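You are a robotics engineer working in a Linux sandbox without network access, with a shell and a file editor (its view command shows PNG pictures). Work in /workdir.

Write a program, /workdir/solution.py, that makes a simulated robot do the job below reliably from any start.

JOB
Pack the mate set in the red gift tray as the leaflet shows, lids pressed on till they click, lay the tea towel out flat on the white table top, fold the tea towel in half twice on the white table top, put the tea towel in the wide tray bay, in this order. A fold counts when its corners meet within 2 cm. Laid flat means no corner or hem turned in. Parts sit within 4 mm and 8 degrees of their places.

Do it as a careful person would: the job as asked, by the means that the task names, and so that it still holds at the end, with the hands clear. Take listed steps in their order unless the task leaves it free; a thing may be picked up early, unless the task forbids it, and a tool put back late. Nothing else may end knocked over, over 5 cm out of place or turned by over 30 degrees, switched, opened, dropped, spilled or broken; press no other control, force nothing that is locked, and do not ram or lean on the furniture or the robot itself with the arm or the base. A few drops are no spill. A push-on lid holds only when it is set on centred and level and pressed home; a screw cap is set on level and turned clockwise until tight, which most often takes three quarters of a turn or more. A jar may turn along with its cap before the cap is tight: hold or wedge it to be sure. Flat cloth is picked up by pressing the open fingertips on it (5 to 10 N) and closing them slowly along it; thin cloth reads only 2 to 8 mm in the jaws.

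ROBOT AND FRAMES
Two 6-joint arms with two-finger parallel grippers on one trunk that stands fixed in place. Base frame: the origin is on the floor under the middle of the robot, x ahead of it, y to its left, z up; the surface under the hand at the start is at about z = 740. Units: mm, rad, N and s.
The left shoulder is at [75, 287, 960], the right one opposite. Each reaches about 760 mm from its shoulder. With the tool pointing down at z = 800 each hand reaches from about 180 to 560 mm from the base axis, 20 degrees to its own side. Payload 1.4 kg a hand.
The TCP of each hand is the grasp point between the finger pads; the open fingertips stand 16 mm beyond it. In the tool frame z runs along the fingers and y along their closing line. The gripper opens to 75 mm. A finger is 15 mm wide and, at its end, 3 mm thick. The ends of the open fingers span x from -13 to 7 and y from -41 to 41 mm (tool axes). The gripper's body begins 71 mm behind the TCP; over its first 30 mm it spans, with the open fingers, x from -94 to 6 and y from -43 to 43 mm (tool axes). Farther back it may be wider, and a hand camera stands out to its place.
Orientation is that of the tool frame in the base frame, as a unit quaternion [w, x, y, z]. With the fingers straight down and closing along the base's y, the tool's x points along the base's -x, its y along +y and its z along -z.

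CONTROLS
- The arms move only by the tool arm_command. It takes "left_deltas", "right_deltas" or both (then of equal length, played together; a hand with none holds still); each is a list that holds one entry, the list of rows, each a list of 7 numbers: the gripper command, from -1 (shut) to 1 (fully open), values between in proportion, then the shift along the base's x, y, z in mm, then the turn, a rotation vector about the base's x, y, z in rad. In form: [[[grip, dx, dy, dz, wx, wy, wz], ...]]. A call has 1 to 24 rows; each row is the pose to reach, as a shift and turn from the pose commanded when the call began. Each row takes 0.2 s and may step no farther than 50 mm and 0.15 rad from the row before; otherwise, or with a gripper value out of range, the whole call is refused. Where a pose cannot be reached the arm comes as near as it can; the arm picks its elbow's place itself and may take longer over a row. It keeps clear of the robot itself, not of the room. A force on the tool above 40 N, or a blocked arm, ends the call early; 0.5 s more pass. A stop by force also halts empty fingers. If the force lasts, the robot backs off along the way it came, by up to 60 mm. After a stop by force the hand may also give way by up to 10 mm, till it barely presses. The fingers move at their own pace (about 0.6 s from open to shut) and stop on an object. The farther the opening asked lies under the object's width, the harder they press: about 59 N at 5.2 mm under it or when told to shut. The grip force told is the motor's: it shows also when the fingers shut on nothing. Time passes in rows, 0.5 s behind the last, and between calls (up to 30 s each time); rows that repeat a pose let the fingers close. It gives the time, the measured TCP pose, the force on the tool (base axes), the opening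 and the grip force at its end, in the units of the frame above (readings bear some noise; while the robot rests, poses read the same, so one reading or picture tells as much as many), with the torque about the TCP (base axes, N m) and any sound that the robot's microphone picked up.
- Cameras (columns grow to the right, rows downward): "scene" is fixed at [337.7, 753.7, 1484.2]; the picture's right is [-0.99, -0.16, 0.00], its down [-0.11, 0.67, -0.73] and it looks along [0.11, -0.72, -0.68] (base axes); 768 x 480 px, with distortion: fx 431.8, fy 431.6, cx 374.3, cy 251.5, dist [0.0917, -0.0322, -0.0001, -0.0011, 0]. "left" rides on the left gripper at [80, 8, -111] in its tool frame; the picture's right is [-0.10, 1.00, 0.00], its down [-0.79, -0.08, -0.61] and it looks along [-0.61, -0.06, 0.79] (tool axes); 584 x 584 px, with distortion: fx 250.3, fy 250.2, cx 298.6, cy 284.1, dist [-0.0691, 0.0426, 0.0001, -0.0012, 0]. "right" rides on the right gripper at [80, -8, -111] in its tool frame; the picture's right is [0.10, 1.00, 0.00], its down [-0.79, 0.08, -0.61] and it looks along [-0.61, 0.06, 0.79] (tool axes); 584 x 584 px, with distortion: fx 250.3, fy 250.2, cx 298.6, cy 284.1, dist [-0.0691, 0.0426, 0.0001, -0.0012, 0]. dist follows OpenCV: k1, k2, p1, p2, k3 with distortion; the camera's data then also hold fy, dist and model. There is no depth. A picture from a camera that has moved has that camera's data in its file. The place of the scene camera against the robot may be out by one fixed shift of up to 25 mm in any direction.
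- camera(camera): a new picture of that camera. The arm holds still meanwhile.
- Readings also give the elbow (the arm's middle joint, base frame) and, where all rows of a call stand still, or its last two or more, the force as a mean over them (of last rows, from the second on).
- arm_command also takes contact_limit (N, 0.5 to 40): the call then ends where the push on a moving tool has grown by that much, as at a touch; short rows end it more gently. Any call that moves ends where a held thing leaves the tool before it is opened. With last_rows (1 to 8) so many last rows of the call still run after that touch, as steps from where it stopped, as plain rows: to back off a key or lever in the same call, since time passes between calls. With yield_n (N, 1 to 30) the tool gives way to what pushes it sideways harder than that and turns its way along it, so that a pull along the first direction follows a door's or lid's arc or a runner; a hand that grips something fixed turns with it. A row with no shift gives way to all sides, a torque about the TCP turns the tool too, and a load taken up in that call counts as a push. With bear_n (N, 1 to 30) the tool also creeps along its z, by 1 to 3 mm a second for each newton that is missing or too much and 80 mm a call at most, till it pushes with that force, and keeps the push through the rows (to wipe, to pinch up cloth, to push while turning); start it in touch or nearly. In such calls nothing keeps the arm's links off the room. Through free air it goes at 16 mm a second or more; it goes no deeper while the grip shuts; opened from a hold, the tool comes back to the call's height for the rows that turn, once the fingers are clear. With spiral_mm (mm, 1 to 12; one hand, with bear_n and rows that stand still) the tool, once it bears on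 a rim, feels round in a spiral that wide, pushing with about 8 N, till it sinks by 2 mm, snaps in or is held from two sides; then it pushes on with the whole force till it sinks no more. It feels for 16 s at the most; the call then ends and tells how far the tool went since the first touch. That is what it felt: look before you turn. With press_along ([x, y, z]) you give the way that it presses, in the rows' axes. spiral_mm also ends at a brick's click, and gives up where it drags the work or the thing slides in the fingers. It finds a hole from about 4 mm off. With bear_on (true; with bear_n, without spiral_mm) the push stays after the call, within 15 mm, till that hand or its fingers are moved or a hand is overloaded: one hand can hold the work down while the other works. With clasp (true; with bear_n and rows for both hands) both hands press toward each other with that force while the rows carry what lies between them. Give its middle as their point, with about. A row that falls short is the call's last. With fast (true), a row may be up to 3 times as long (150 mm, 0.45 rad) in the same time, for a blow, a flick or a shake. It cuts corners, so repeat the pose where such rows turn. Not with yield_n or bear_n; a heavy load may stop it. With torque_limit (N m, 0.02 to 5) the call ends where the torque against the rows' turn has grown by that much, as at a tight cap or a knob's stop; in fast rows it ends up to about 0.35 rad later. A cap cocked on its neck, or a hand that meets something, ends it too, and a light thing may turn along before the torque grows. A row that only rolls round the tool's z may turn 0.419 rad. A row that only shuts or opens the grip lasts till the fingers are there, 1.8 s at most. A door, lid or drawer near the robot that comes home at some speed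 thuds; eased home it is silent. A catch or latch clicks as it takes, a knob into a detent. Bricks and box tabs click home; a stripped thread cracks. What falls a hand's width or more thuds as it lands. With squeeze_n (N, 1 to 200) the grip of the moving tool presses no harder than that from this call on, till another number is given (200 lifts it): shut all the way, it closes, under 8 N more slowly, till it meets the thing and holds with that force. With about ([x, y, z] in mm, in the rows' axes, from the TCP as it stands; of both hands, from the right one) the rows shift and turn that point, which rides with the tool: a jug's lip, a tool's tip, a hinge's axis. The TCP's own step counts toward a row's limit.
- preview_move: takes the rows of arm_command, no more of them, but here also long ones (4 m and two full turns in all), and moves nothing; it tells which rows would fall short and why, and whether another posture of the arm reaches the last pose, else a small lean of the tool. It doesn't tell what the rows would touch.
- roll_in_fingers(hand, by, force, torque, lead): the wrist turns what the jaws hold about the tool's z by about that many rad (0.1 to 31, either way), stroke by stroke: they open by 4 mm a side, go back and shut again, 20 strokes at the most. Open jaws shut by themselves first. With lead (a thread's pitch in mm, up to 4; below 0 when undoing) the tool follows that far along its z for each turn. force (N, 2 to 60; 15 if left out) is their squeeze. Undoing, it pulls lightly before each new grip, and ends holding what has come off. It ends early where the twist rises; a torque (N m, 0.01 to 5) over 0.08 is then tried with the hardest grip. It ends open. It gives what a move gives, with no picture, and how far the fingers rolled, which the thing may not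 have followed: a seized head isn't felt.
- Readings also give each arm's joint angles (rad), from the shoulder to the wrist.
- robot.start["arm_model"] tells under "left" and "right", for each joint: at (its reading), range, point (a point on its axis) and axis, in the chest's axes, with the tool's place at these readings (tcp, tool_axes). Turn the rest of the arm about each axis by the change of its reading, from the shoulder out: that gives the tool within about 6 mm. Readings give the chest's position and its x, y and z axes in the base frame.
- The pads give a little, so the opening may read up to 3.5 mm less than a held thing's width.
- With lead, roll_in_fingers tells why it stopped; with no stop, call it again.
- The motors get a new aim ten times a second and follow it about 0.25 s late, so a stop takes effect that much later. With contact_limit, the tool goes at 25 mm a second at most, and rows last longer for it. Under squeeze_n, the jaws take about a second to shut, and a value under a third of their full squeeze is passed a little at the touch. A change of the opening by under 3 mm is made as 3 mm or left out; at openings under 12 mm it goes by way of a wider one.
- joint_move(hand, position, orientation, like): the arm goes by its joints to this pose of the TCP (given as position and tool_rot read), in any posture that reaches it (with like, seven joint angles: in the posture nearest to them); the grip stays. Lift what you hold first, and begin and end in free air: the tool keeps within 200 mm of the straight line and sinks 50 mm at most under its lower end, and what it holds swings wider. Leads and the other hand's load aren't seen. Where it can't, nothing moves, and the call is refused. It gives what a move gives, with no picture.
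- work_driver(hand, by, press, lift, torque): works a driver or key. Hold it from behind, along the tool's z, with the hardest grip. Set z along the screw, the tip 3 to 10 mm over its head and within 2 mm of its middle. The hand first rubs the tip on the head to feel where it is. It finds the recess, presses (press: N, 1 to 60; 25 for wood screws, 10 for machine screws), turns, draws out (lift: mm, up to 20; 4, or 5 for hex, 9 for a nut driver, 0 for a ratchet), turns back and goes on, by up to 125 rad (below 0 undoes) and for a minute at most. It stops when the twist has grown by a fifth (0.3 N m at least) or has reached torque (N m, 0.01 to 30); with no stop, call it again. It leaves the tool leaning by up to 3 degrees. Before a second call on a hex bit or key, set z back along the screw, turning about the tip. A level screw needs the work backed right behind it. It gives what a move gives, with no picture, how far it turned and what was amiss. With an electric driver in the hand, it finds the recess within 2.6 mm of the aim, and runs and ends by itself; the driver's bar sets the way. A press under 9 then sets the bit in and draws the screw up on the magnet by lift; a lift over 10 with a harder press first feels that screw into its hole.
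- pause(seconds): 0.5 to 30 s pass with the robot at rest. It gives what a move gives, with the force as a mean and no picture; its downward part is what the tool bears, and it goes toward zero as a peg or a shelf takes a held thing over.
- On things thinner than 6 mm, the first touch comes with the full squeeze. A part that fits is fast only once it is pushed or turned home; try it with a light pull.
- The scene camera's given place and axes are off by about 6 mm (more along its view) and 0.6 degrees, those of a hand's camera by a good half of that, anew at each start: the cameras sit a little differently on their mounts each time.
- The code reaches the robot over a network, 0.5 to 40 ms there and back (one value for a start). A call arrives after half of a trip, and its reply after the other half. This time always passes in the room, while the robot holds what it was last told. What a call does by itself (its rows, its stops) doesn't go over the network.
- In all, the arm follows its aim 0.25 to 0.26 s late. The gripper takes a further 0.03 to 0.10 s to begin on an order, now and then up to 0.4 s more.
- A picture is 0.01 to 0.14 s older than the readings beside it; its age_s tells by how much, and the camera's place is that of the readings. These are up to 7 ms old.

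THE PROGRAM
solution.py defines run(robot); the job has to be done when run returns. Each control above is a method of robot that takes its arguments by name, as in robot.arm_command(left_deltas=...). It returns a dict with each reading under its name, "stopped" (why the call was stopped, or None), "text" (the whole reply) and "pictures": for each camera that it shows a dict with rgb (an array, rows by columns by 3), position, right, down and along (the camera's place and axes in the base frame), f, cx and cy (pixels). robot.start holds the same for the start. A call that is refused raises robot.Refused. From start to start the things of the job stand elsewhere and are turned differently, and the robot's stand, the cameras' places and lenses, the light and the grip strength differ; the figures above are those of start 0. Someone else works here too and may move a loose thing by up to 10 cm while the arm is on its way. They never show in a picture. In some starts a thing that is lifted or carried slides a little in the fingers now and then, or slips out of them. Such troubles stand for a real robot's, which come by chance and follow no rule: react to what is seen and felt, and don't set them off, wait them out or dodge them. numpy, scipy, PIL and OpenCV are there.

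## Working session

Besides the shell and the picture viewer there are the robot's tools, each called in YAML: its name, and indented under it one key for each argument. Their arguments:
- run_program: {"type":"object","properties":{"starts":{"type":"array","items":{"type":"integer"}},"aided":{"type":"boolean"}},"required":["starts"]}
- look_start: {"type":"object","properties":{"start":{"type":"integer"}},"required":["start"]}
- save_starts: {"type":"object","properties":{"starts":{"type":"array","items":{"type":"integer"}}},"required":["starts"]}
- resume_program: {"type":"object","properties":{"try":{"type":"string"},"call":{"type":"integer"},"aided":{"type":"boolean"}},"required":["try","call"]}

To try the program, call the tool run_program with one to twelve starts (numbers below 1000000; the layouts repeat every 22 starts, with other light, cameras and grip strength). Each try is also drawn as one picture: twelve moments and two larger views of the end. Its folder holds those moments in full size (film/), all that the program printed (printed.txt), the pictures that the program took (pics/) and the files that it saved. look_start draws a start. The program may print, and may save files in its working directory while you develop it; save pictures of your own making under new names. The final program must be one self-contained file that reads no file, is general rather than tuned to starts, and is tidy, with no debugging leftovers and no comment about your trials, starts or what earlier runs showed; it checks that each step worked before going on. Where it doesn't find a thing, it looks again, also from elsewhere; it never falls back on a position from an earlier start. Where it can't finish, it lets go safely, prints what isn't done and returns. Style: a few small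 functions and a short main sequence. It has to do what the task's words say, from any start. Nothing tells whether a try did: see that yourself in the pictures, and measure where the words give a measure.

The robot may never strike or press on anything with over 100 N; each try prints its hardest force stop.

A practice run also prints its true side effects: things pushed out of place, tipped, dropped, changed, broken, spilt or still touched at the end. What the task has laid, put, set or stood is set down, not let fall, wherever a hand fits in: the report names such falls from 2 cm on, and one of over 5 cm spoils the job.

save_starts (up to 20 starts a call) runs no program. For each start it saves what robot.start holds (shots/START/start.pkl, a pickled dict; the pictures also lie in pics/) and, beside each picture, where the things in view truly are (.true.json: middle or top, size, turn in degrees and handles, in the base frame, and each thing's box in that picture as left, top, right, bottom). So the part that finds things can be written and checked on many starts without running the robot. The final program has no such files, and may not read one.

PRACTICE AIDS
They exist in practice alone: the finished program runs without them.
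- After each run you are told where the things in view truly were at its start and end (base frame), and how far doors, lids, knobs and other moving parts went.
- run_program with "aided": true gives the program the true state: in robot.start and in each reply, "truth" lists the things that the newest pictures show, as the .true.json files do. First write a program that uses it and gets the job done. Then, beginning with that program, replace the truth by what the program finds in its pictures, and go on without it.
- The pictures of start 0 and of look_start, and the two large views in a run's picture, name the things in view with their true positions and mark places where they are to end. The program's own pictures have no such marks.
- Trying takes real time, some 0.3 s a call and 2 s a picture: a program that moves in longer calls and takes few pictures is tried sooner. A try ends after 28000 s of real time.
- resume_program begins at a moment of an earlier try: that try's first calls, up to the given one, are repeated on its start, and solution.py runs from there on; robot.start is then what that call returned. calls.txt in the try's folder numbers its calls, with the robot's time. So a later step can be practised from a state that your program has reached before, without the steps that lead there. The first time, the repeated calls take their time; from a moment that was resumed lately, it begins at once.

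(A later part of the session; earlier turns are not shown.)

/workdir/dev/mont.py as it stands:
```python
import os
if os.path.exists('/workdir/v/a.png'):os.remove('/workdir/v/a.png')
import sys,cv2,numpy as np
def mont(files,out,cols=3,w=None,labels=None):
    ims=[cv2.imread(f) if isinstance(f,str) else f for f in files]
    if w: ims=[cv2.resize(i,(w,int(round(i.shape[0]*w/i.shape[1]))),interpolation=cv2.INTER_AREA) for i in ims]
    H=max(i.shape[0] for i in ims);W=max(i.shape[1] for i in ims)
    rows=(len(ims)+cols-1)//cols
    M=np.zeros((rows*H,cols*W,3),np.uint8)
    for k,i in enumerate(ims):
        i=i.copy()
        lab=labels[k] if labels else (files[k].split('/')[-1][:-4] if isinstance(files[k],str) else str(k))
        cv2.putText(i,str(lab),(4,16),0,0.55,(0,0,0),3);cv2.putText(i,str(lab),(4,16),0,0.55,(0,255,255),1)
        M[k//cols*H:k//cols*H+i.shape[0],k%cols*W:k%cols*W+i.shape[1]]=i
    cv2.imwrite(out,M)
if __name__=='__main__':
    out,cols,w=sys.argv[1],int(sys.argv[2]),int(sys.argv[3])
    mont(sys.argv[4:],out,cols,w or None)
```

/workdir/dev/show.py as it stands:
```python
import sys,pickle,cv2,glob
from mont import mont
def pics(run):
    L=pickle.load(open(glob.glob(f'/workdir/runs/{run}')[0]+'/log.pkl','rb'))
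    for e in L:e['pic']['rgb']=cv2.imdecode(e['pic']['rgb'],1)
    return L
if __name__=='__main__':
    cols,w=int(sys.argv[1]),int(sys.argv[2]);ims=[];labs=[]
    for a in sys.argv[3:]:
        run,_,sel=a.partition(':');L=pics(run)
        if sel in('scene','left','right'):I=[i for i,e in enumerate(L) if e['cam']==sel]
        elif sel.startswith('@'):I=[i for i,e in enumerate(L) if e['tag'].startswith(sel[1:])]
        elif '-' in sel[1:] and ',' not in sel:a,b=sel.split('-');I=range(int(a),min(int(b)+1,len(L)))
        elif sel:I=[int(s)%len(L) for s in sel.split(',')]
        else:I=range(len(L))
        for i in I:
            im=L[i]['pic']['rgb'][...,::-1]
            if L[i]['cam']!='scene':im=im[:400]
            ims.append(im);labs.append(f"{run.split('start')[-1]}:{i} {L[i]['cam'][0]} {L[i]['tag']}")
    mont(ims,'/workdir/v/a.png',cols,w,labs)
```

run_program:
  starts: [0,1,2,3,4,5,6,7,8,10,11,12]
  aided: true

```text
start 0: the program ran to its end; ended at 315 s after 181 calls; force stops 0; side effects: none; picture: runs/020_start0/film.png
truly, at the start (base frame, mm): green yerba tin middle [650.0, -295.0, 789.0], turned -90.0 degrees; pink sugar tin middle [650.0, -375.0, 789.0], turned -90.0 degrees; orange coffee tin middle [650.0, -215.0, 789.0], turned -90.0 degrees; wooden mate cup middle [675.0, -500.0, 785.0], turned 43.0 degrees; steel drinking straw middle [567.0, -509.0, 770.0], turned -90.0 degrees; green tin lid middle [568.0, -215.0, 754.0], turned -90.0 degrees; pink tin lid middle [568.0, -295.0, 754.0], turned -90.0 degrees; orange tin lid middle [568.0, -375.0, 754.0], turned -90.0 degrees; tea towel middle [382.0, 142.0, 766.0], its own corners [[357.0, 121.0, 741.0], [512.0, 183.0, 741.0], [450.0, 93.0, 749.0],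 [258.0, 61.0, 741.0]], 17% lying open; white table top top [570.0, -90.0, 740.0], turned -90.0 degrees; wide tray bay top [360.0, -301.0, 745.0], turned -90.0 degrees; red gift tray middle [360.0, -390.0, 757.0], turned -90.0 degrees; mate set board middle [610.0, -390.0, 758.0], turned -90.0 degrees
truly, at the end (base frame, mm): green yerba tin middle [650.0, -295.0, 789.0], turned -90.0 degrees; pink sugar tin middle [650.0, -375.0, 789.0], turned -90.0 degrees; orange coffee tin middle [650.0, -215.0, 789.0], turned -90.0 degrees; wooden mate cup middle [675.0, -500.0, 785.0], turned 43.0 degrees; steel drinking straw middle [567.0, -509.0, 770.0], turned -90.0 degrees; green tin lid middle [568.0, -215.0, 754.0], turned -90.0 degrees; pink tin lid middle [568.0, -295.0, 754.0], turned -90.0 degrees; orange tin lid middle [568.0, -375.0, 754.0], turned -90.0 degrees; tea towel middle [358.0, 103.0, 743.0], its own corners [[495.0, 344.0, 741.0], [480.0, -130.0, 741.0], [185.0, -134.0, 741.0], [229.0, 332.0, 741.0]], 87% lying open; white table top top [570.0, -90.0, 740.0], turned -90.0 degrees; wide tray bay top [360.0, -301.0, 745.0], turned -90.0 degrees; red gift tray middle [360.0, -390.0, 757.0], turned -90.0 degrees; mate set board middle [610.0, -390.0, 758.0], turned -90.0 degrees
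ne('flat')
  File "solution.py", line 937, in spread
    raise Trouble("the towel does not lie flat")
<run_path>.Trouble: the towel does not lie flat

start 1: the program ran to its end; ended at 360 s after 212 calls; force stops 0; side effects: none; picture: runs/020_start1/film.png
truly, at the start (base frame, mm): green yerba tin middle [655.0, -244.0, 787.0], turned -5.0 degrees; pink sugar tin middle [600.0, -325.0, 789.0], turned -90.0 degrees; orange coffee tin middle [634.0, -424.0, 789.0], turned -105.0 degrees; wooden mate cup middle [594.0, -520.0, 785.0], turned 111.0 degrees; steel drinking straw middle [517.0, -459.0, 770.0], turned -90.0 degrees; green tin lid middle [518.0, -165.0, 754.0], turned -90.0 degrees; pink tin lid middle [518.0, -245.0, 754.0], turned -90.0 degrees; orange tin lid middle [518.0, -325.0, 754.0], turned -90.0 degrees; tea towel middle [335.0, 210.0, 766.0], its own corners [[324.0, 186.0, 741.0], [463.0, 234.0, 741.0], [404.0, 150.0, 759.0], [213.0, 160.0, 741.0]], 16% lying open; white table top top [520.0, -40.0, 740.0], turned -90.0 degrees; wide tray bay top [310.0, -251.0, 745.0], turned -90.0 degrees; red gift tray middle [310.0, -340.0, 757.0], turned -90.0 degrees; mate set board middle [560.0, -340.0, 758.0], turned -90.0 degrees
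truly, at the end (base frame, mm): green yerba tin middle [655.0, -244.0, 787.0], turned -5.0 degrees; pink sugar tin middle [600.0, -325.0, 789.0], turned -90.0 degrees; orange coffee tin middle [634.0, -424.0, 789.0], turned -105.0 degrees; wooden mate cup middle [594.0, -520.0, 785.0], turned 111.0 degrees; steel drinking straw middle [517.0, -459.0, 770.0], turned -90.0 degrees; green tin lid middle [518.0, -165.0, 754.0], turned -90.0 degrees; pink tin lid middle [518.0, -245.0, 754.0], turned -90.0 degrees; orange tin lid middle [518.0, -325.0, 754.0], turned -90.0 degrees; tea towel middle [424.0, 168.0, 742.0], its own corners [[615.0, 386.0, 741.0], [573.0, -77.0, 743.0], [225.0, -49.0, 741.0], [325.0, 370.0, 742.0]], 92% lying open; white table top top [520.0, -40.0, 740.0], turned -90.0 degrees; wide tray bay top [310.0, -251.0, 745.0], turned -90.0 degrees; red gift tray middle [310.0, -340.0, 757.0], turned -90.0 degrees; mate set board middle [560.0, -340.0, 758.0], turned -90.0 degrees
ne('flat')
  File "solution.py", line 937, in spread
    raise Trouble("the towel does not lie flat")
<run_path>.Trouble: the towel does not lie flat

start 2: the program ran to its end; ended at 308 s after 172 calls; force stops 0; side effects: none; picture: runs/020_start2/film.png
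truly, at the start (base frame, mm): green yerba tin middle [600.0, -245.0, 789.0], turned -90.0 degrees; pink sugar tin middle [617.0, -336.0, 789.0], turned -146.0 degrees; orange coffee tin middle [602.0, -134.0, 789.0], turned 124.0 degrees; wooden mate cup middle [633.0, -499.0, 785.0], turned -156.0 degrees; steel drinking straw middle [518.0, -459.0, 770.0], turned -90.0 degrees; green tin lid middle [518.0, -165.0, 754.0], turned -90.0 degrees; pink tin lid middle [518.0, -245.0, 754.0], turned -90.0 degrees; orange tin lid middle [518.0, -325.0, 754.0], turned -90.0 degrees; tea towel middle [377.0, 155.0, 764.0], its own corners [[360.0, 144.0, 741.0], [520.0, 132.0, 741.0], [421.0, 77.0, 741.0], [236.0, 141.0, 741.0]], 18% lying open; white table top top [520.0, -40.0, 740.0], turned -90.0 degrees; wide tray bay top [310.0, -251.0, 745.0], turned -90.0 degrees; red gift tray middle [310.0, -340.0, 757.0], turned -90.0 degrees; mate set board middle [560.0, -340.0, 758.0], turned -90.0 degrees; mate set leaflet middle [736.0, 167.0, 873.0], turned -82.0 degrees
truly, at the end (base frame, mm): green yerba tin middle [600.0, -245.0, 789.0], turned -90.0 degrees; pink sugar tin middle [617.0, -336.0, 789.0], turned -146.0 degrees; orange coffee tin middle [601.0, -134.0, 789.0], turned 125.0 degrees; wooden mate cup middle [633.0, -499.0, 785.0], turned -156.0 degrees; steel drinking straw middle [518.0, -459.0, 770.0], turned -90.0 degrees; green tin lid middle [518.0, -165.0, 754.0], turned -90.0 degrees; pink tin lid middle [518.0, -245.0, 754.0], turned -90.0 degrees; orange tin lid middle [518.0, -325.0, 754.0], turned -90.0 degrees; tea towel middle [349.0, 147.0, 744.0], its own corners [[238.0, -101.0, 745.0], [187.0, 360.0, 741.0], [499.0, 387.0, 748.0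], [523.0, -16.0, 741.0]], 81% lying open; white table top top [520.0, -40.0, 740.0], turned -90.0 degrees; wide tray bay top [310.0, -251.0, 745.0], turned -90.0 degrees; red gift tray middle [310.0, -340.0, 757.0], turned -90.0 degrees; mate set board middle [560.0, -340.0, 758.0], turned -90.0 degrees
ne('flat')
  File "solution.py", line 937, in spread
    raise Trouble("the towel does not lie flat")
<run_path>.Trouble: the towel does not lie flat

start 3: the program ran to its end; ended at 347 s after 195 calls; force stops 0; side effects: none; picture: runs/020_start3/film.png
truly, at the start (base frame, mm): green yerba tin middle [656.0, -364.0, 787.0], turned 65.0 degrees; pink sugar tin middle [577.0, -576.0, 789.0], turned 74.0 degrees; orange coffee tin middle [618.0, -161.0, 787.0], turned 132.0 degrees; wooden mate cup middle [600.0, -465.0, 785.0], turned -90.0 degrees; steel drinking straw middle [517.0, -510.0, 770.0], turned -90.0 degrees; green tin lid middle [518.0, -215.0, 754.0], turned -90.0 degrees; pink tin lid middle [518.0, -295.0, 754.0], turned -90.0 degrees; orange tin lid middle [518.0, -375.0, 754.0], turned -90.0 degrees; tea towel middle [360.0, 95.0, 769.0], its own corners [[335.0, 73.0, 741.0], [496.0, 90.0, 741.0], [413.0, 27.0, 782.0], [222.0, 47.0, 741.0]], 17% lying open; white table top top [520.0, -90.0, 740.0], turned -90.0 degrees; wide tray bay top [310.0, -301.0, 745.0], turned -90.0 degrees; red gift tray middle [310.0, -390.0, 757.0], turned -90.0 degrees; mate set board middle [560.0, -390.0, 758.0], turned -90.0 degrees
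truly, at the end (base frame, mm): green yerba tin middle [656.0, -364.0, 787.0], turned 65.0 degrees; pink sugar tin middle [577.0, -576.0, 789.0], turned 74.0 degrees; orange coffee tin middle [617.0, -163.0, 787.0], turned 142.0 degrees; wooden mate cup middle [600.0, -465.0, 785.0], turned -90.0 degrees; steel drinking straw middle [517.0, -510.0, 770.0], turned -90.0 degrees; green tin lid middle [518.0, -215.0, 754.0], turned -90.0 degrees; pink tin lid middle [518.0, -295.0, 754.0], turned -90.0 degrees; orange tin lid middle [518.0, -375.0, 754.0], turned -90.0 degrees; tea towel middle [427.0, 65.0, 743.0], its own corners [[586.0, 306.0, 741.0], [565.0, -112.0, 757.0], [330.0, -105.0, 741.0], [257.0, 266.0, 741.0]], 88% lying open; white table top top [520.0, -90.0, 740.0], turned -90.0 degrees; wide tray bay top [310.0, -301.0, 745.0], turned -90.0 degrees; red gift tray middle [310.0, -390.0, 757.0], turned -90.0 degrees; mate set board middle [560.0, -390.0, 758.0], turned -90.0 degrees
ne('flat')
  File "solution.py", line 937, in spread
    raise Trouble("the towel does not lie flat")
<run_path>.Trouble: the towel does not lie flat

start 4: the program ran to its end; ended at 488 s after 258 calls; force stops 0; side effects: none; picture: runs/020_start4/film.png
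truly, at the start (base frame, mm): green yerba tin middle [592.0, -232.0, 789.0], turned -16.0 degrees; pink sugar tin middle [566.0, -465.0, 789.0], turned 86.0 degrees; orange coffee tin middle [628.0, -91.0, 789.0], turned 49.0 degrees; wooden mate cup middle [636.0, -323.0, 785.0], turned -68.0 degrees; steel drinking straw middle [515.0, -420.0, 770.0], turned -90.0 degrees; green tin lid middle [516.0, -125.0, 754.0], turned -90.0 degrees; pink tin lid middle [516.0, -205.0, 754.0], turned -90.0 degrees; orange tin lid middle [516.0, -285.0, 754.0], turned -90.0 degrees; tea towel middle [365.0, 202.0, 764.0], its own corners [[334.0, 200.0, 741.0], [498.0, 203.0, 741.0], [412.0, 131.0, 741.0], [206.0, 194.0, 741.0]], 19% lying open; white table top top [520.0, 10.0, 740.0], turned -90.0 degrees; wide tray bay top [310.0, -201.0, 745.0], turned -90.0 degrees; red gift tray middle [310.0, -290.0, 757.0], turned -90.0 degrees; mate set board middle [558.0, -300.0, 758.0], turned -90.0 degrees; mate set leaflet middle [697.0, 200.0, 873.0], turned -76.0 degrees
truly, at the end (base frame, mm): green yerba tin middle [592.0, -232.0, 789.0], turned -16.0 degrees; pink sugar tin middle [566.0, -465.0, 789.0], turned 86.0 degrees; orange coffee tin middle [628.0, -91.0, 789.0], turned 49.0 degrees; wooden mate cup middle [636.0, -323.0, 785.0], turned -68.0 degrees; steel drinking straw middle [515.0, -420.0, 770.0], turned -90.0 degrees; green tin lid middle [516.0, -125.0, 754.0], turned -90.0 degrees; pink tin lid middle [516.0, -205.0, 754.0], turned -90.0 degrees; orange tin lid middle [516.0, -285.0, 754.0], turned -90.0 degrees; tea towel middle [308.0, -218.0, 763.0], its own corners [[226.0, -183.0, 747.0], [242.0, -266.0, 758.0], [249.0, -201.0, 746.0], [201.0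, -214.0, 746.0]], 23% lying open; white table top top [520.0, 10.0, 740.0], turned -90.0 degrees; wide tray bay top [310.0, -201.0, 745.0], turned -90.0 degrees; red gift tray middle [310.0, -290.0, 757.0], turned -90.0 degrees; mate set board middle [558.0, -300.0, 758.0], turned -90.0 degrees

start 5: the program ran to its end; ended at 169 s after 119 calls; force stops 0; side effects: none; picture: runs/020_start5/film.png
truly, at the start (base frame, mm): green yerba tin middle [632.0, -253.0, 789.0], turned -157.0 degrees; pink sugar tin middle [595.0, -361.0, 789.0], turned -1.0 degrees; orange coffee tin middle [600.0, -169.0, 789.0], turned -90.0 degrees; wooden mate cup middle [570.0, -456.0, 785.0], turned -109.0 degrees; steel drinking straw middle [516.0, -464.0, 770.0], turned -90.0 degrees; green tin lid middle [518.0, -169.0, 754.0], turned -90.0 degrees; pink tin lid middle [517.0, -249.0, 754.0], turned -90.0 degrees; orange tin lid middle [517.0, -329.0, 754.0], turned -90.0 degrees; tea towel middle [332.0, 164.0, 763.0], its own corners [[307.0, 150.0, 741.0], [471.0, 162.0, 741.0], [387.0, 92.0, 770.0], [204.0, 137.0, 741.0]], 18% lying open; white table top top [520.0, -40.0, 740.0], turned -90.0 degrees; wide tray bay top [310.0, -251.0, 745.0], turned -90.0 degrees; red gift tray middle [310.0, -340.0, 757.0], turned -90.0 degrees; mate set board middle [559.0, -344.0, 758.0], turned -90.0 degrees
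truly, at the end (base frame, mm): green yerba tin middle [632.0, -253.0, 789.0], turned -157.0 degrees; pink sugar tin middle [595.0, -361.0, 789.0], turned -1.0 degrees; orange coffee tin middle [600.0, -169.0, 789.0], turned -90.0 degrees; wooden mate cup middle [570.0, -456.0, 785.0], turned -109.0 degrees; steel drinking straw middle [516.0, -464.0, 770.0], turned -90.0 degrees; green tin lid middle [518.0, -169.0, 754.0], turned -90.0 degrees; pink tin lid middle [517.0, -249.0, 754.0], turned -90.0 degrees; orange tin lid middle [517.0, -329.0, 754.0], turned -90.0 degrees; tea towel middle [340.0, 61.0, 758.0], its own corners [[327.0, 120.0, 741.0], [460.0, 35.0, 741.0], [335.0, -73.0, 741.0], [215.0, 138.0, 741.0]], 25% lying open; white table top top [520.0, -40.0, 740.0], turned -90.0 degrees; wide tray bay top [310.0, -251.0, 745.0], turned -90.0 degrees
 in leaned
    raise Trouble(f"the {self.name} hand cannot reach {np.round(point)}")
<run_path>.Trouble: the right hand cannot reach [237. 128. 823.]

start 6: the program ran to its end; ended at 433 s after 241 calls; force stops 1, the hardest at 40 N; side effects: none; picture: runs/020_start6/film.png
truly, at the start (base frame, mm): green yerba tin middle [600.0, -245.0, 789.0], turned -90.0 degrees; pink sugar tin middle [632.0, -364.0, 789.0], turned 147.0 degrees; orange coffee tin middle [600.0, -165.0, 789.0], turned -90.0 degrees; wooden mate cup middle [637.0, -480.0, 785.0], turned -118.0 degrees; steel drinking straw middle [518.0, -459.0, 770.0], turned -90.0 degrees; green tin lid middle [518.0, -165.0, 754.0], turned -90.0 degrees; pink tin lid middle [518.0, -245.0, 754.0], turned -90.0 degrees; orange tin lid middle [518.0, -325.0, 754.0], turned -90.0 degrees; tea towel middle [408.0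, 182.0, 765.0], its own corners [[392.0, 166.0, 741.0], [545.0, 198.0, 741.0], [468.0, 118.0, 756.0], [273.0, 133.0, 741.0]], 18% lying open; white table top top [520.0, -40.0, 740.0], turned -90.0 degrees; wide tray bay top [310.0, -251.0, 745.0], turned -90.0 degrees; red gift tray middle [310.0, -340.0, 757.0], turned -90.0 degrees; mate set board middle [560.0, -340.0, 758.0], turned -90.0 degrees
truly, at the end (base frame, mm): green yerba tin middle [600.0, -245.0, 789.0], turned -90.0 degrees; pink sugar tin middle [632.0, -364.0, 789.0], turned 147.0 degrees; orange coffee tin middle [600.0, -165.0, 789.0], turned -90.0 degrees; wooden mate cup middle [637.0, -480.0, 785.0], turned -118.0 degrees; steel drinking straw middle [518.0, -459.0, 770.0], turned -90.0 degrees; green tin lid middle [518.0, -165.0, 754.0], turned -90.0 degrees; pink tin lid middle [518.0, -245.0, 754.0], turned -90.0 degrees; orange tin lid middle [518.0, -325.0, 754.0], turned -90.0 degrees; tea towel middle [287.0, -259.0, 764.0], its own corners [[219.0, -182.0, 767.0], [247.0, -193.0, 762.0], [300.0, -185.0, 746.0], [183.0, -253.0, 746.0]], 20% lying open; white table top top [520.0, -40.0, 740.0], turned -90.0 degrees; wide tray bay top [310.0, -251.0, 745.0], turned -90.0 degrees; red gift tray middle [310.0, -340.0, 757.0], turned -90.0 degrees; mate set board middle [560.0, -340.0, 758.0], turned -90.0 degrees

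start 7: the program ran to its end; ended at 324 s after 183 calls; force stops 0; side effects: none; picture: runs/020_start7/film.png
truly, at the start (base frame, mm): green yerba tin middle [653.0, -193.0, 787.0], turned 25.0 degrees; pink sugar tin middle [600.0, -275.0, 789.0], turned -90.0 degrees; orange coffee tin middle [618.0, -63.0, 787.0], turned 147.0 degrees; wooden mate cup middle [575.0, -405.0, 785.0], turned 17.0 degrees; steel drinking straw middle [517.0, -410.0, 770.0], turned -90.0 degrees; green tin lid middle [518.0, -115.0, 754.0], turned -90.0 degrees; pink tin lid middle [518.0, -195.0, 754.0], turned -90.0 degrees; orange tin lid middle [518.0, -275.0, 754.0], turned -90.0 degrees; tea towel middle [388.0, 191.0, 763.0], its own corners [[368.0, 174.0, 741.0], [525.0, 175.0, 741.0], [434.0, 114.0, 749.0], [222.0, 211.0, 742.0]], 19% lying open; white table top top [520.0, 10.0, 740.0], turned -90.0 degrees; wide tray bay top [310.0, -201.0, 745.0], turned -90.0 degrees; red gift tray middle [310.0, -290.0, 757.0], turned -90.0 degrees; mate set board middle [560.0, -290.0, 758.0], turned -90.0 degrees
truly, at the end (base frame, mm): green yerba tin middle [653.0, -193.0, 787.0], turned 25.0 degrees; pink sugar tin middle [600.0, -275.0, 789.0], turned -90.0 degrees; orange coffee tin middle [618.0, -63.0, 787.0], turned 147.0 degrees; wooden mate cup middle [575.0, -405.0, 785.0], turned 17.0 degrees; steel drinking straw middle [517.0, -410.0, 770.0], turned -90.0 degrees; green tin lid middle [518.0, -115.0, 754.0], turned -90.0 degrees; pink tin lid middle [518.0, -195.0, 754.0], turned -90.0 degrees; orange tin lid middle [518.0, -275.0, 754.0], turned -90.0 degrees; tea towel middle [442.0, 198.0, 744.0], its own corners [[594.0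, 409.0, 754.0], [574.0, -3.0, 741.0], [301.0, -48.0, 744.0], [287.0, 388.0, 753.0]], 88% lying open; white table top top [520.0, 10.0, 740.0], turned -90.0 degrees; wide tray bay top [310.0, -201.0, 745.0], turned -90.0 degrees; red gift tray middle [310.0, -290.0, 757.0], turned -90.0 degrees; mate set board middle [560.0, -290.0, 758.0], turned -90.0 degrees
ne('flat')
  File "solution.py", line 937, in spread
    raise Trouble("the towel does not lie flat")
<run_path>.Trouble: the towel does not lie flat

start 8: the program ran to its end; ended at 309 s after 181 calls; force stops 0; side effects: none; picture: runs/020_start8/film.png
truly, at the start (base frame, mm): green yerba tin middle [600.0, -295.0, 789.0], turned -90.0 degrees; pink sugar tin middle [652.0, -375.0, 787.0], turned 88.0 degrees; orange coffee tin middle [633.0, -177.0, 789.0], turned 21.0 degrees; wooden mate cup middle [585.0, -514.0, 785.0], turned 179.0 degrees; steel drinking straw middle [517.0, -509.0, 770.0], turned -90.0 degrees; green tin lid middle [511.0, -178.0, 754.0], turned 0.0 degrees; pink tin lid middle [518.0, -295.0, 754.0], turned -90.0 degrees; orange tin lid middle [518.0, -375.0, 754.0], turned -90.0 degrees; tea towel middle [377.0, 111.0, 766.0], its own corners [[368.0, 85.0, 741.0], [513.0, 118.0, 741.0], [435.0, 43.0, 762.0], [239.0, 62.0, 741.0]], 17% lying open; white table top top [520.0, -90.0, 740.0], turned -90.0 degrees; wide tray bay top [310.0, -301.0, 745.0], turned -90.0 degrees; red gift tray middle [310.0, -390.0, 757.0], turned -90.0 degrees; mate set board middle [560.0, -390.0, 758.0], turned -90.0 degrees
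truly, at the end (base frame, mm): green yerba tin middle [600.0, -295.0, 789.0], turned -90.0 degrees; pink sugar tin middle [652.0, -375.0, 787.0], turned 88.0 degrees; orange coffee tin middle [632.0, -178.0, 789.0], turned 25.0 degrees; wooden mate cup middle [585.0, -514.0, 785.0], turned 179.0 degrees; steel drinking straw middle [517.0, -510.0, 770.0], turned -90.0 degrees; green tin lid middle [511.0, -178.0, 754.0], turned 0.0 degrees; pink tin lid middle [518.0, -295.0, 754.0], turned -90.0 degrees; orange tin lid middle [518.0, -375.0, 754.0], turned -90.0 degrees; tea towel middle [482.0, 48.0, 747.0], its own corners [[569.0, -131.0, 741.0], [599.0, 300.0, 741.0], [584.0, -4.0, 741.0], [264.0, -129.0, 741.0]], 52% lying open; white table top top [520.0, -90.0, 740.0], turned -90.0 degrees; wide tray bay top [310.0, -301.0, 745.0], turned -90.0 degrees; red gift tray middle [310.0, -390.0, 757.0], turned -90.0 degrees; mate set board middle [560.0, -390.0, 758.0], turned -90.0 degrees
ne('flat')
  File "solution.py", line 937, in spread
    raise Trouble("the towel does not lie flat")
<run_path>.Trouble: the towel does not lie flat

start 10: the program ran to its end; ended at 386 s after 225 calls; force stops 5, the hardest at 42 N; side effects: none; picture: runs/020_start10/film.png
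truly, at the start (base frame, mm): green yerba tin middle [600.0, -295.0, 789.0], turned -90.0 degrees; pink sugar tin middle [632.0, -442.0, 789.0], turned 76.0 degrees; orange coffee tin middle [624.0, -193.0, 789.0], turned 11.0 degrees; wooden mate cup middle [653.0, -540.0, 783.0], turned -80.0 degrees; steel drinking straw middle [517.0, -509.0, 770.0], turned -90.0 degrees; green tin lid middle [518.0, -215.0, 754.0], turned -90.0 degrees; pink tin lid middle [518.0, -295.0, 754.0], turned -90.0 degrees; orange tin lid middle [518.0, -375.0, 754.0], turned -90.0 degrees; tea towel middle [400.0, 82.0, 764.0], its own corners [[393.0, 62.0, 741.0], [519.0, 151.0, 741.0], [489.0, 43.0, 741.0], [286.0, 1.0, 741.0]], 18% lying open; white table top top [520.0, -90.0, 740.0], turned -90.0 degrees; wide tray bay top [310.0, -301.0, 745.0], turned -90.0 degrees; red gift tray middle [310.0, -390.0, 757.0], turned -90.0 degrees; mate set leaflet middle [693.0, 92.0, 873.0], turned -104.0 degrees; mate set board middle [560.0, -390.0, 758.0], turned -90.0 degrees
truly, at the end (base frame, mm): green yerba tin middle [644.0, -257.0, 789.0], turned -100.0 degrees; pink sugar tin middle [689.0, -410.0, 789.0], turned 86.0 degrees; orange coffee tin middle [657.0, -158.0, 789.0], turned 10.0 degrees; wooden mate cup middle [725.0, -505.0, 784.0], turned -70.0 degrees; steel drinking straw middle [589.0, -496.0, 770.0], turned -82.0 degrees; green tin lid middle [534.0, -207.0, 754.0], turned -78.0 degrees; pink tin lid middle [550.0, -286.0, 754.0], turned -79.0 degrees; orange tin lid middle [566.0, -363.0, 754.0], turned -80.0 degrees; tea towel middle [346.0, 259.0, 754.0], its own corners [[603.0, 358.0, 748.0], [297.0, 100.0, 750.0], [171.0, 89.0, 741.0], [344.0,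 367.0, 741.0]], 56% lying open; white table top top [520.0, -90.0, 740.0], turned -90.0 degrees; wide tray bay top [498.0, 241.0, 746.0], turned -87.0 degrees; mate set board middle [609.0, -372.0, 758.0], turned -80.0 degrees; red gift tray middle [503.0, 152.0, 758.0], turned -87.0 degrees
ne('flat')
  File "solution.py", line 937, in spread
    raise Trouble("the towel does not lie flat")
<run_path>.Trouble: the towel does not lie flat

start 11: the program ran to its end; ended at 324 s after 184 calls; force stops 1, the hardest at 40 N; side effects: none; picture: runs/020_start11/film.png
truly, at the start (base frame, mm): green yerba tin middle [595.0, -453.0, 789.0], turned -136.0 degrees; pink sugar tin middle [600.0, -275.0, 789.0], turned -90.0 degrees; orange coffee tin middle [618.0, -90.0, 789.0], turned 9.0 degrees; wooden mate cup middle [600.0, -365.0, 785.0], turned -90.0 degrees; steel drinking straw middle [517.0, -409.0, 770.0], turned -90.0 degrees; green tin lid middle [518.0, -115.0, 754.0], turned -90.0 degrees; pink tin lid middle [548.0, -199.0, 754.0], turned 1.0 degrees; orange tin lid middle [637.0, -188.0, 754.0], turned 23.0 degrees; tea towel middle [351.0, 199.0, 766.0], its own corners [[323.0, 185.0, 741.0], [486.0, 197.0, 741.0], [399.0, 121.0, 755.0], [180.0, 215.0, 741.0]], 19% lying open; white table top top [520.0, 10.0, 740.0], turned -90.0 degrees; wide tray bay top [310.0, -201.0, 745.0], turned -90.0 degrees; red gift tray middle [310.0, -290.0, 757.0], turned -90.0 degrees; mate set board middle [560.0, -290.0, 758.0], turned -90.0 degrees
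truly, at the end (base frame, mm): green yerba tin middle [595.0, -453.0, 789.0], turned -136.0 degrees; pink sugar tin middle [600.0, -275.0, 789.0], turned -90.0 degrees; orange coffee tin middle [618.0, -90.0, 789.0], turned 9.0 degrees; wooden mate cup middle [600.0, -365.0, 785.0], turned -90.0 degrees; steel drinking straw middle [517.0, -409.0, 770.0], turned -90.0 degrees; green tin lid middle [518.0, -115.0, 754.0], turned -90.0 degrees; pink tin lid middle [548.0, -199.0, 754.0], turned 1.0 degrees; orange tin lid middle [637.0, -188.0, 754.0], turned 23.0 degrees; tea towel middle [337.0, -232.0, 757.0], its own corners [[220.0, -145.0, 746.0], [223.0, -245.0, 746.0], [208.0, -210.0, 746.0], [207.0, -193.0, 746.0]], 24% lying open; white table top top [520.0, 10.0, 740.0], turned -90.0 degrees; wide tray bay top [310.0, -201.0, 745.0], turned -90.0 degrees; red gift tray middle [310.0, -290.0, 757.0], turned -90.0 degrees; mate set board middle [560.0, -290.0, 758.0], turned -90.0 degrees

start 12: the program ran to its end; ended at 292 s after 158 calls; force stops 0; side effects: none; picture: runs/020_start12/film.png
truly, at the start (base frame, mm): green yerba tin middle [600.0, -295.0, 789.0], turned -90.0 degrees; pink sugar tin middle [600.0, -375.0, 789.0], turned -90.0 degrees; orange coffee tin middle [600.0, -215.0, 789.0], turned -90.0 degrees; wooden mate cup middle [656.0, -498.0, 783.0], turned -96.0 degrees; steel drinking straw middle [518.0, -509.0, 770.0], turned -90.0 degrees; green tin lid middle [516.0, -168.0, 753.0], turned 18.0 degrees; pink tin lid middle [518.0, -295.0, 754.0], turned -90.0 degrees; orange tin lid middle [518.0, -375.0, 754.0], turned -90.0 degrees; tea towel middle [409.0, 132.0, 764.0], its own corners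 [[399.0, 112.0, 741.0], [532.0, 190.0, 741.0], [489.0, 76.0, 741.0], [299.0, 53.0, 741.0]], 18% lying open; white table top top [520.0, -90.0, 740.0], turned -90.0 degrees; wide tray bay top [310.0, -301.0, 745.0], turned -90.0 degrees; red gift tray middle [310.0, -390.0, 757.0], turned -90.0 degrees; mate set board middle [560.0, -390.0, 758.0], turned -90.0 degrees
truly, at the end (base frame, mm): green yerba tin middle [600.0, -295.0, 789.0], turned -90.0 degrees; pink sugar tin middle [600.0, -375.0, 789.0], turned -90.0 degrees; orange coffee tin middle [600.0, -215.0, 789.0], turned -90.0 degrees; wooden mate cup middle [656.0, -498.0, 783.0], turned -96.0 degrees; steel drinking straw middle [518.0, -509.0, 770.0], turned -90.0 degrees; green tin lid middle [516.0, -168.0, 753.0], turned 18.0 degrees; pink tin lid middle [518.0, -295.0, 754.0], turned -90.0 degrees; orange tin lid middle [518.0, -375.0, 754.0], turned -90.0 degrees; tea towel middle [447.0, 113.0, 747.0], its own corners [[252.0, -72.0, 741.0], [309.0, 265.0, 741.0], [500.0, 263.0, 741.0], [572.0, -122.0, 741.0]], 66% lying open; white table top top [520.0, -90.0, 740.0], turned -90.0 degrees; wide tray bay top [310.0, -301.0, 745.0], turned -90.0 degrees; red gift tray middle [310.0, -390.0, 757.0], turned -90.0 degrees; mate set board middle [560.0, -390.0, 758.0], turned -90.0 degrees
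ne('flat')
  File "solution.py", line 937, in spread
    raise Trouble("the towel does not lie flat")
<run_path>.Trouble: the towel does not lie flat
```

```bash
ls -ld --time-style=full-iso /workdir/runs/019* /workdir/runs/020* | awk '{print $7,$9}'
```

```text
22:18:22.415849470 /workdir/runs/019_start2
22:31:03.119877273 /workdir/runs/020_start0
22:33:24.319882433 /workdir/runs/020_start1
22:37:03.119890430 /workdir/runs/020_start10
22:31:51.795879052 /workdir/runs/020_start11
22:30:35.091876248 /workdir/runs/020_start12
22:31:22.407877978 /workdir/runs/020_start2
22:32:19.627880069 /workdir/runs/020_start3
22:36:54.335890109 /workdir/runs/020_start4
22:26:35.323867485 /workdir/runs/020_start5
22:35:15.711886505 /workdir/runs/020_start6
22:31:33.611878387 /workdir/runs/020_start7
22:31:31.239878300 /workdir/runs/020_start8
```

```bash
cd /workdir/dev; grep -hE "MID2|floor" ../runs/019_start2/log.txt; python3 top.py 5 020_start0 020_start3 020_start6:0-39 020_start10 2>&1 | tail -3; cp ../v/a.png ../v/b.png;  python3 top.py 5 020_start1 020_start4:0-42 020_start7 020_start11:0-25 2>&1 | tail -3; cp ../v/a.png ../v/c.png;  python3 top.py 5 020_start2 020_start5 020_start8 020_start12 2>&1 | tail -3
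```

```text
floor [np.float64(10.1)]
MID2 52 16 2.0 [[19.0, -36.0], [4.0, 19.0], [5.0, 19.0], [0.0, 2.0]]
floor [np.float64(2.0)]
MID2 72 16 13.6 [[-1.0, -5.0], [-10.0, 16.0], [-6.0, 17.0], [0.0, -6.0]]
floor [np.float64(4.5)]
MID2 52 30 2.0 [[-2.0, -4.0], [0.0, 0.0], [0.0, 0.0], [-1.0, -5.0]]
```

View /workdir/v/b.png

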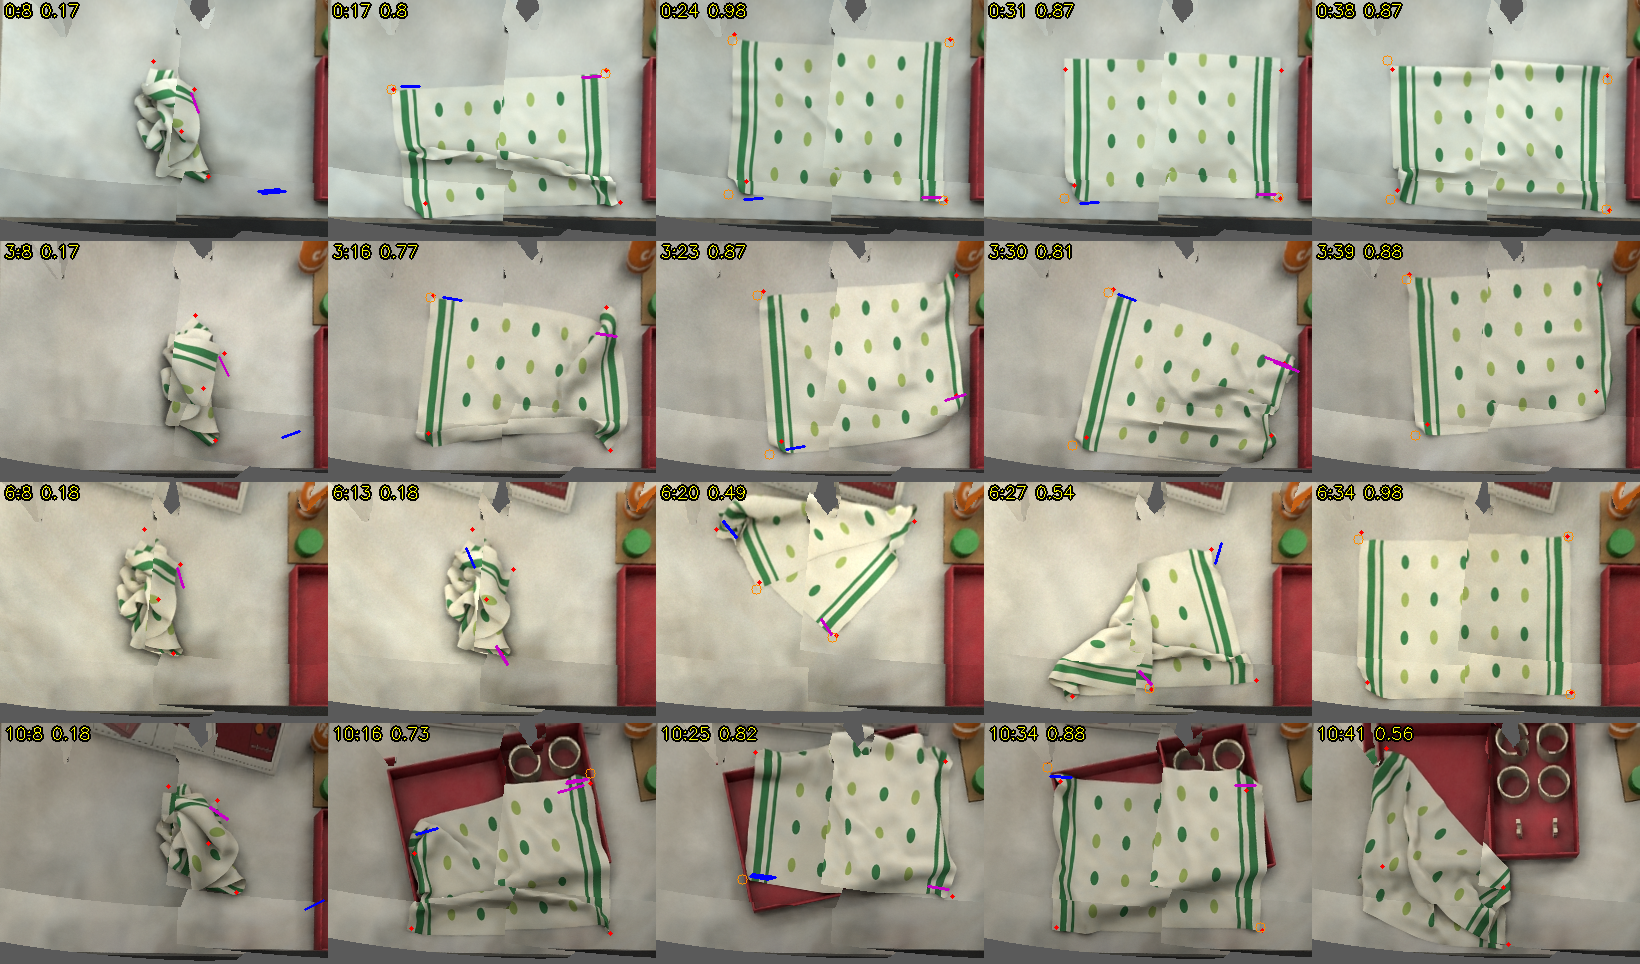

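View /workdir/v/c.png

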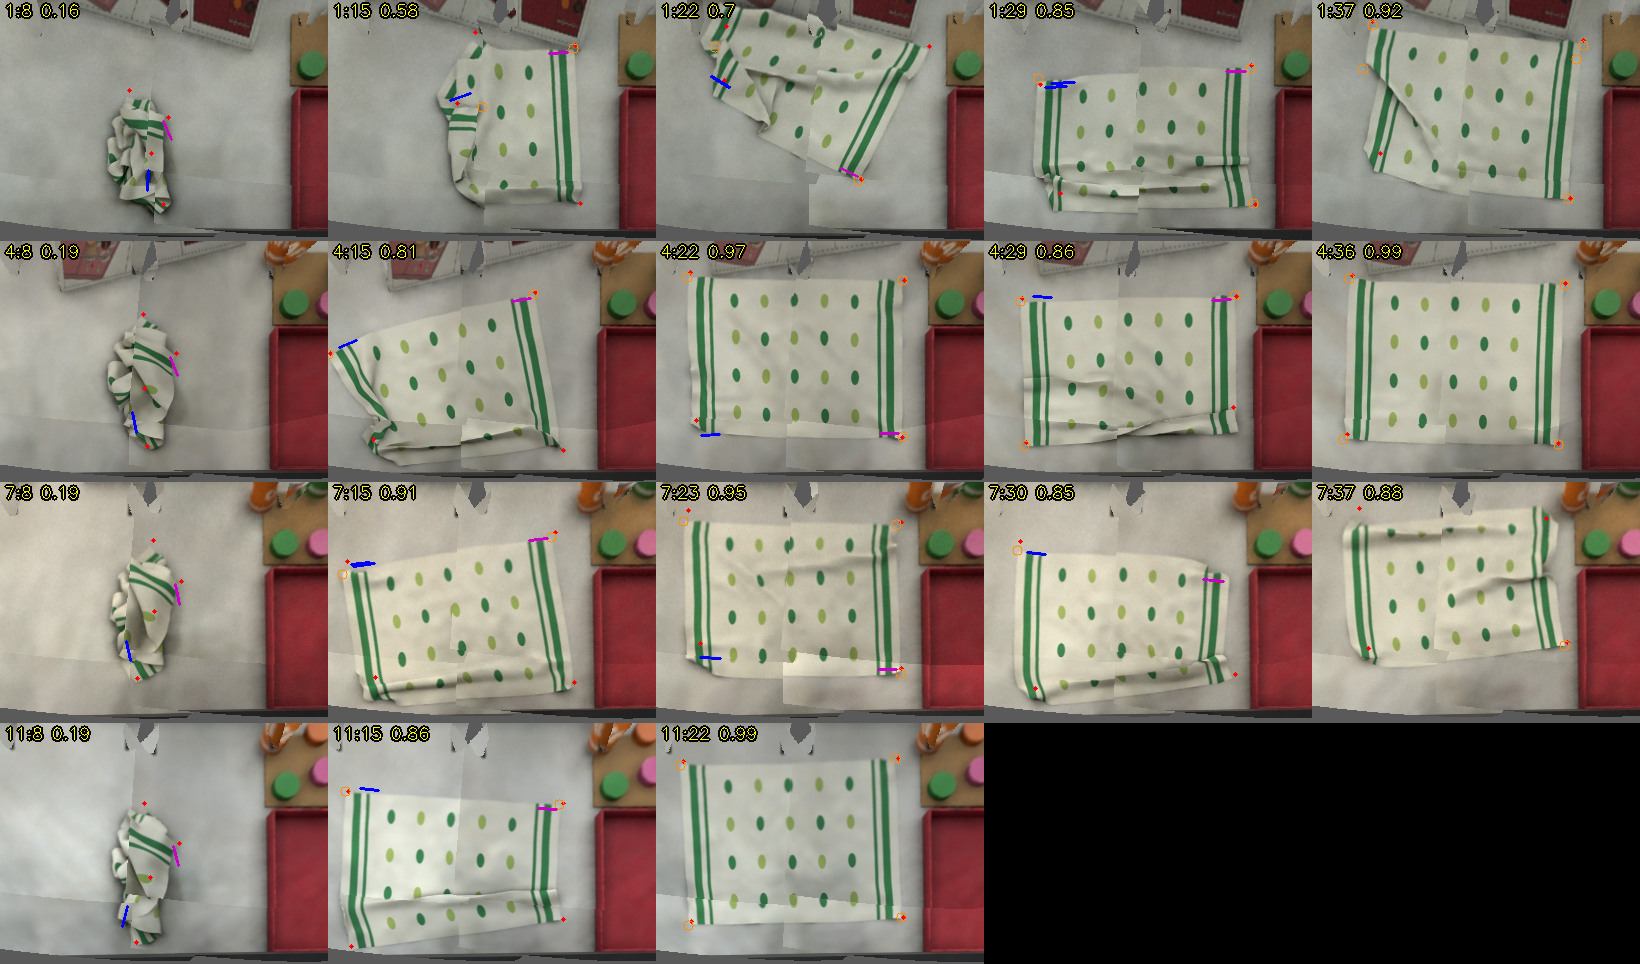

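View /workdir/v/a.png

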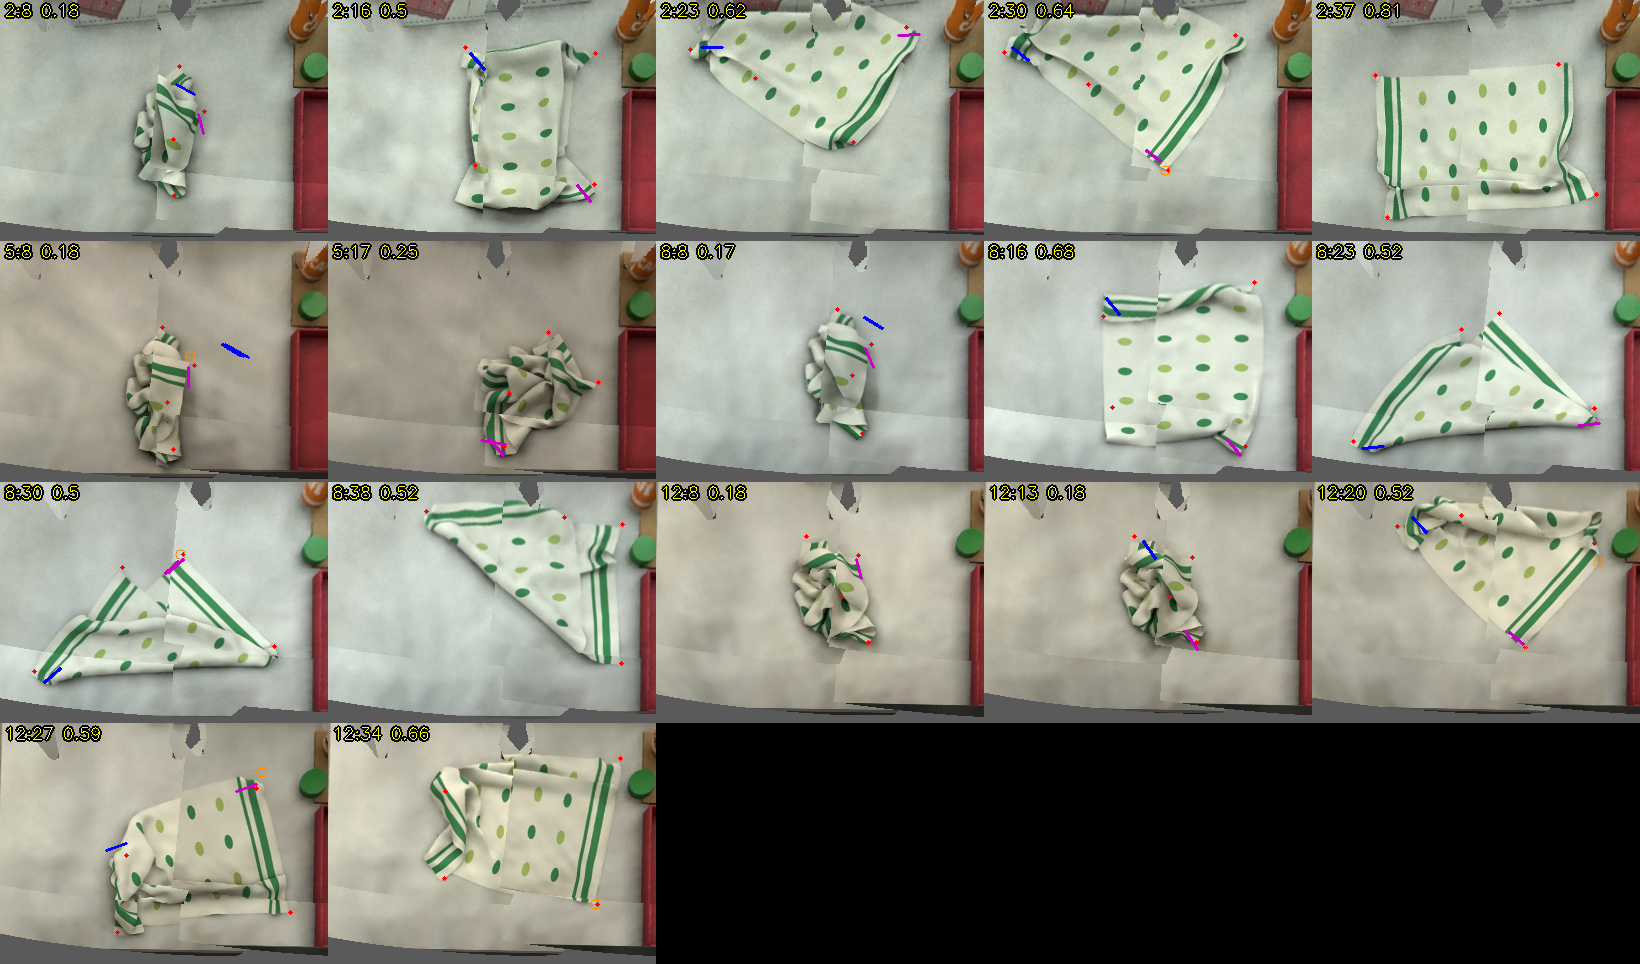

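```bash
cd /workdir/dev; awk '/^PIC 29 /,/^PIC 31 /' ../runs/020_start0/log.txt | sed -E 's/ r[0-9]+ / /; s/ +/ /g; s/\[ /[/g' | cut -c1-150 | tail -32; python3 show.py 3 520 020_start0:scene 020_start7:scene | tail -1
```

```text
held [(2.0, 58.7)]
 t219.5 r n9 [280.2 -85.3 898.2] e [1.1 0.9 -3.3] [0.2 0. -0.1] F [-1.4 0.2 -2.1] op 2.0 
 t219.5 l n9 [280.1 300.5 899. ] e [2.8 -3. -2.2] [-0.6 -0.7 0.2] F [-0.6 0.1 -0.8] op 2.0 
 t221.4 r n7 [405.6 -84.1 976.5] e [-0.8 -1.7 -1.2] [-0.7 0.2 -0.2] F [-3.8 -1.9 -1.8] op 2.0 
 t221.4 l n7 [400. 277.3 976. ] e [-1.2 1.6 0.7] [0.3 0.5 0.1] F [-4.2 0.2 -1.2] op 2.0 
stretch 360 364
 t222.3 r n2 [405.6 -84.1 976.5] e [0.1 0.2 0.8] [0.3 -0. 0.2] F [-1.7 -0.3 -1.4] op 2.0 
 t222.3 l n2 [400. 297.3 976. ] e [1.8 -1.1 -0.1] [0.1 -0.2 -0.1] F [1.4 -1.6 0.9] op 2.0 
stretch 380 379
 t223.2 r n2 [405.6 -84.1 976.5] e [-0.4 5.8 1.2] [1. -0.2 -0.3] F [-2. -0.1 -1.7] op 2.0 
 t223.2 l n2 [400. 317.3 976. ] e [-1.3 -7.9 -0.8] [-1.6 0.3 0. ] F [2.6 -3. 0.4] op 2.0 
stretch 400 386
 t226.8 r n15 [589. -89.2 1109.4] e [-3.2 1.7 -2.8] [-0.2 0.9 0.7] F [-0.3 1.3 0.4] op 2.0 
 t226.8 l n15 [590.4 297. 1111.2] e [-1. 5.2 -1.9] [0.4 0.3 0.5] F [-2.4 -1.6 -2.4] op 2.0 
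 t231.1 r n19 [284.7 -83.2 856.5] e [5.4 -0.1 4.9] [0.6 -1.5 0.3] F [2.5 2.8 0.1] op 2.0 
 t231.1 l n19 [284.7 296.9 856.5] e [2.3 0.6 3.9] [0.1 -1. 0.1] F [2.5 -1.2 0.3] op 2.0 
 t233.1 r n7 [230.9 -83.2 767.4] e [0.8 -0.5 1.6] [0. -0.5 0.3] F [0.3 -0.1 1.8] op 2.0 
 t233.1 l n7 [230.9 296.9 767.4] e [-0.4 0.2 0.4] [0.2 0. -0.2] F [0.3 -1.1 1.2] op 2.0 
PIC 30 scene lay [[496, 340, 742], [492, -134, 741], [210, -90, 741], [245, 298, 748]] 0.86 765.0
 t234.4 r n4 [231.7 -83.7 759.4] e [-1.1 -0.7 3.6] [-0.2 0.3 -0.3] F [0.4 0.5 6.2] op 2.0 
 t234.4 l n4 [230.4 297.1 759.4] e [-1.1 0.2 0.1] [0. 0.1 0.1] F [0.3 -0.3 4.4] op 2.0 
 t236.1 r n6 [230.6 -112.4 763. ] e [-0.3 -4.3 -3.6] [-1.5 0. 0.3] F [1.2 1.7 1.6] op 55.8 
 t236.1 l n6 [229.4 325.3 759.5] e [-1.4 1.1 -0.5] [0. 0.2 -0.4] F [-1.2 -2. 4.7] op 55.8 
 t237.5 r n4 [230.3 -116.7 759.4] e [-2. -3.3 1.8] [-0.5 0.7 -0.2] F [-0.4 1.2 -0.7] op 55.8 
 t237.5 l n4 [228. 326.4 759. ] e [0.5 3. 1. ] [0.6 0.1 -0.4] F [-1.7 -1.3 0.7] op 55.8 
 t238.8 r n4 [228.2 -120. 761.2] e [0. 0. 0.] [0. 0. 0.] F [0. 0.1 0.7] op 55.8 
 t238.8 l n4 [228.5 329.3 760. ] e [0.1 0. -0. ] [0. 0. -0.] F [-1.4 -0.6 0. ] op 55.8 
 t240.9 r n8 [279.1 -120. 891.2] e [-2.1 -6.2 -3.6] [-1.9 0.8 0.2] F [0. 0.5 -1.6] op 55.8 
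 t240.9 l n8 [279.1 329.3 890. ] e [-0.9 3. -2.2] [0.5 0.4 -0.1] F [-0.5 0.8 -2. ] op 55.8 
 t243.4 r n10 [330. -500. 990.] e [-1.9 -1.3 1.4] [0.4 0. -0.3] F [-4. 4.4 -2.9] op 55.8 
 t245.2 l n6 [280. 271.8 1020. ] e [-0.5 2.3 2.8] [0.8 -0.1 -0.1] F [2.1 0. 1.8] op 74.8 
PIC 31 left T overview [[494, 340, 742], [491, -134, 741], [211, -132, 741], [240, 321, 741]] 0.87 755.0
```

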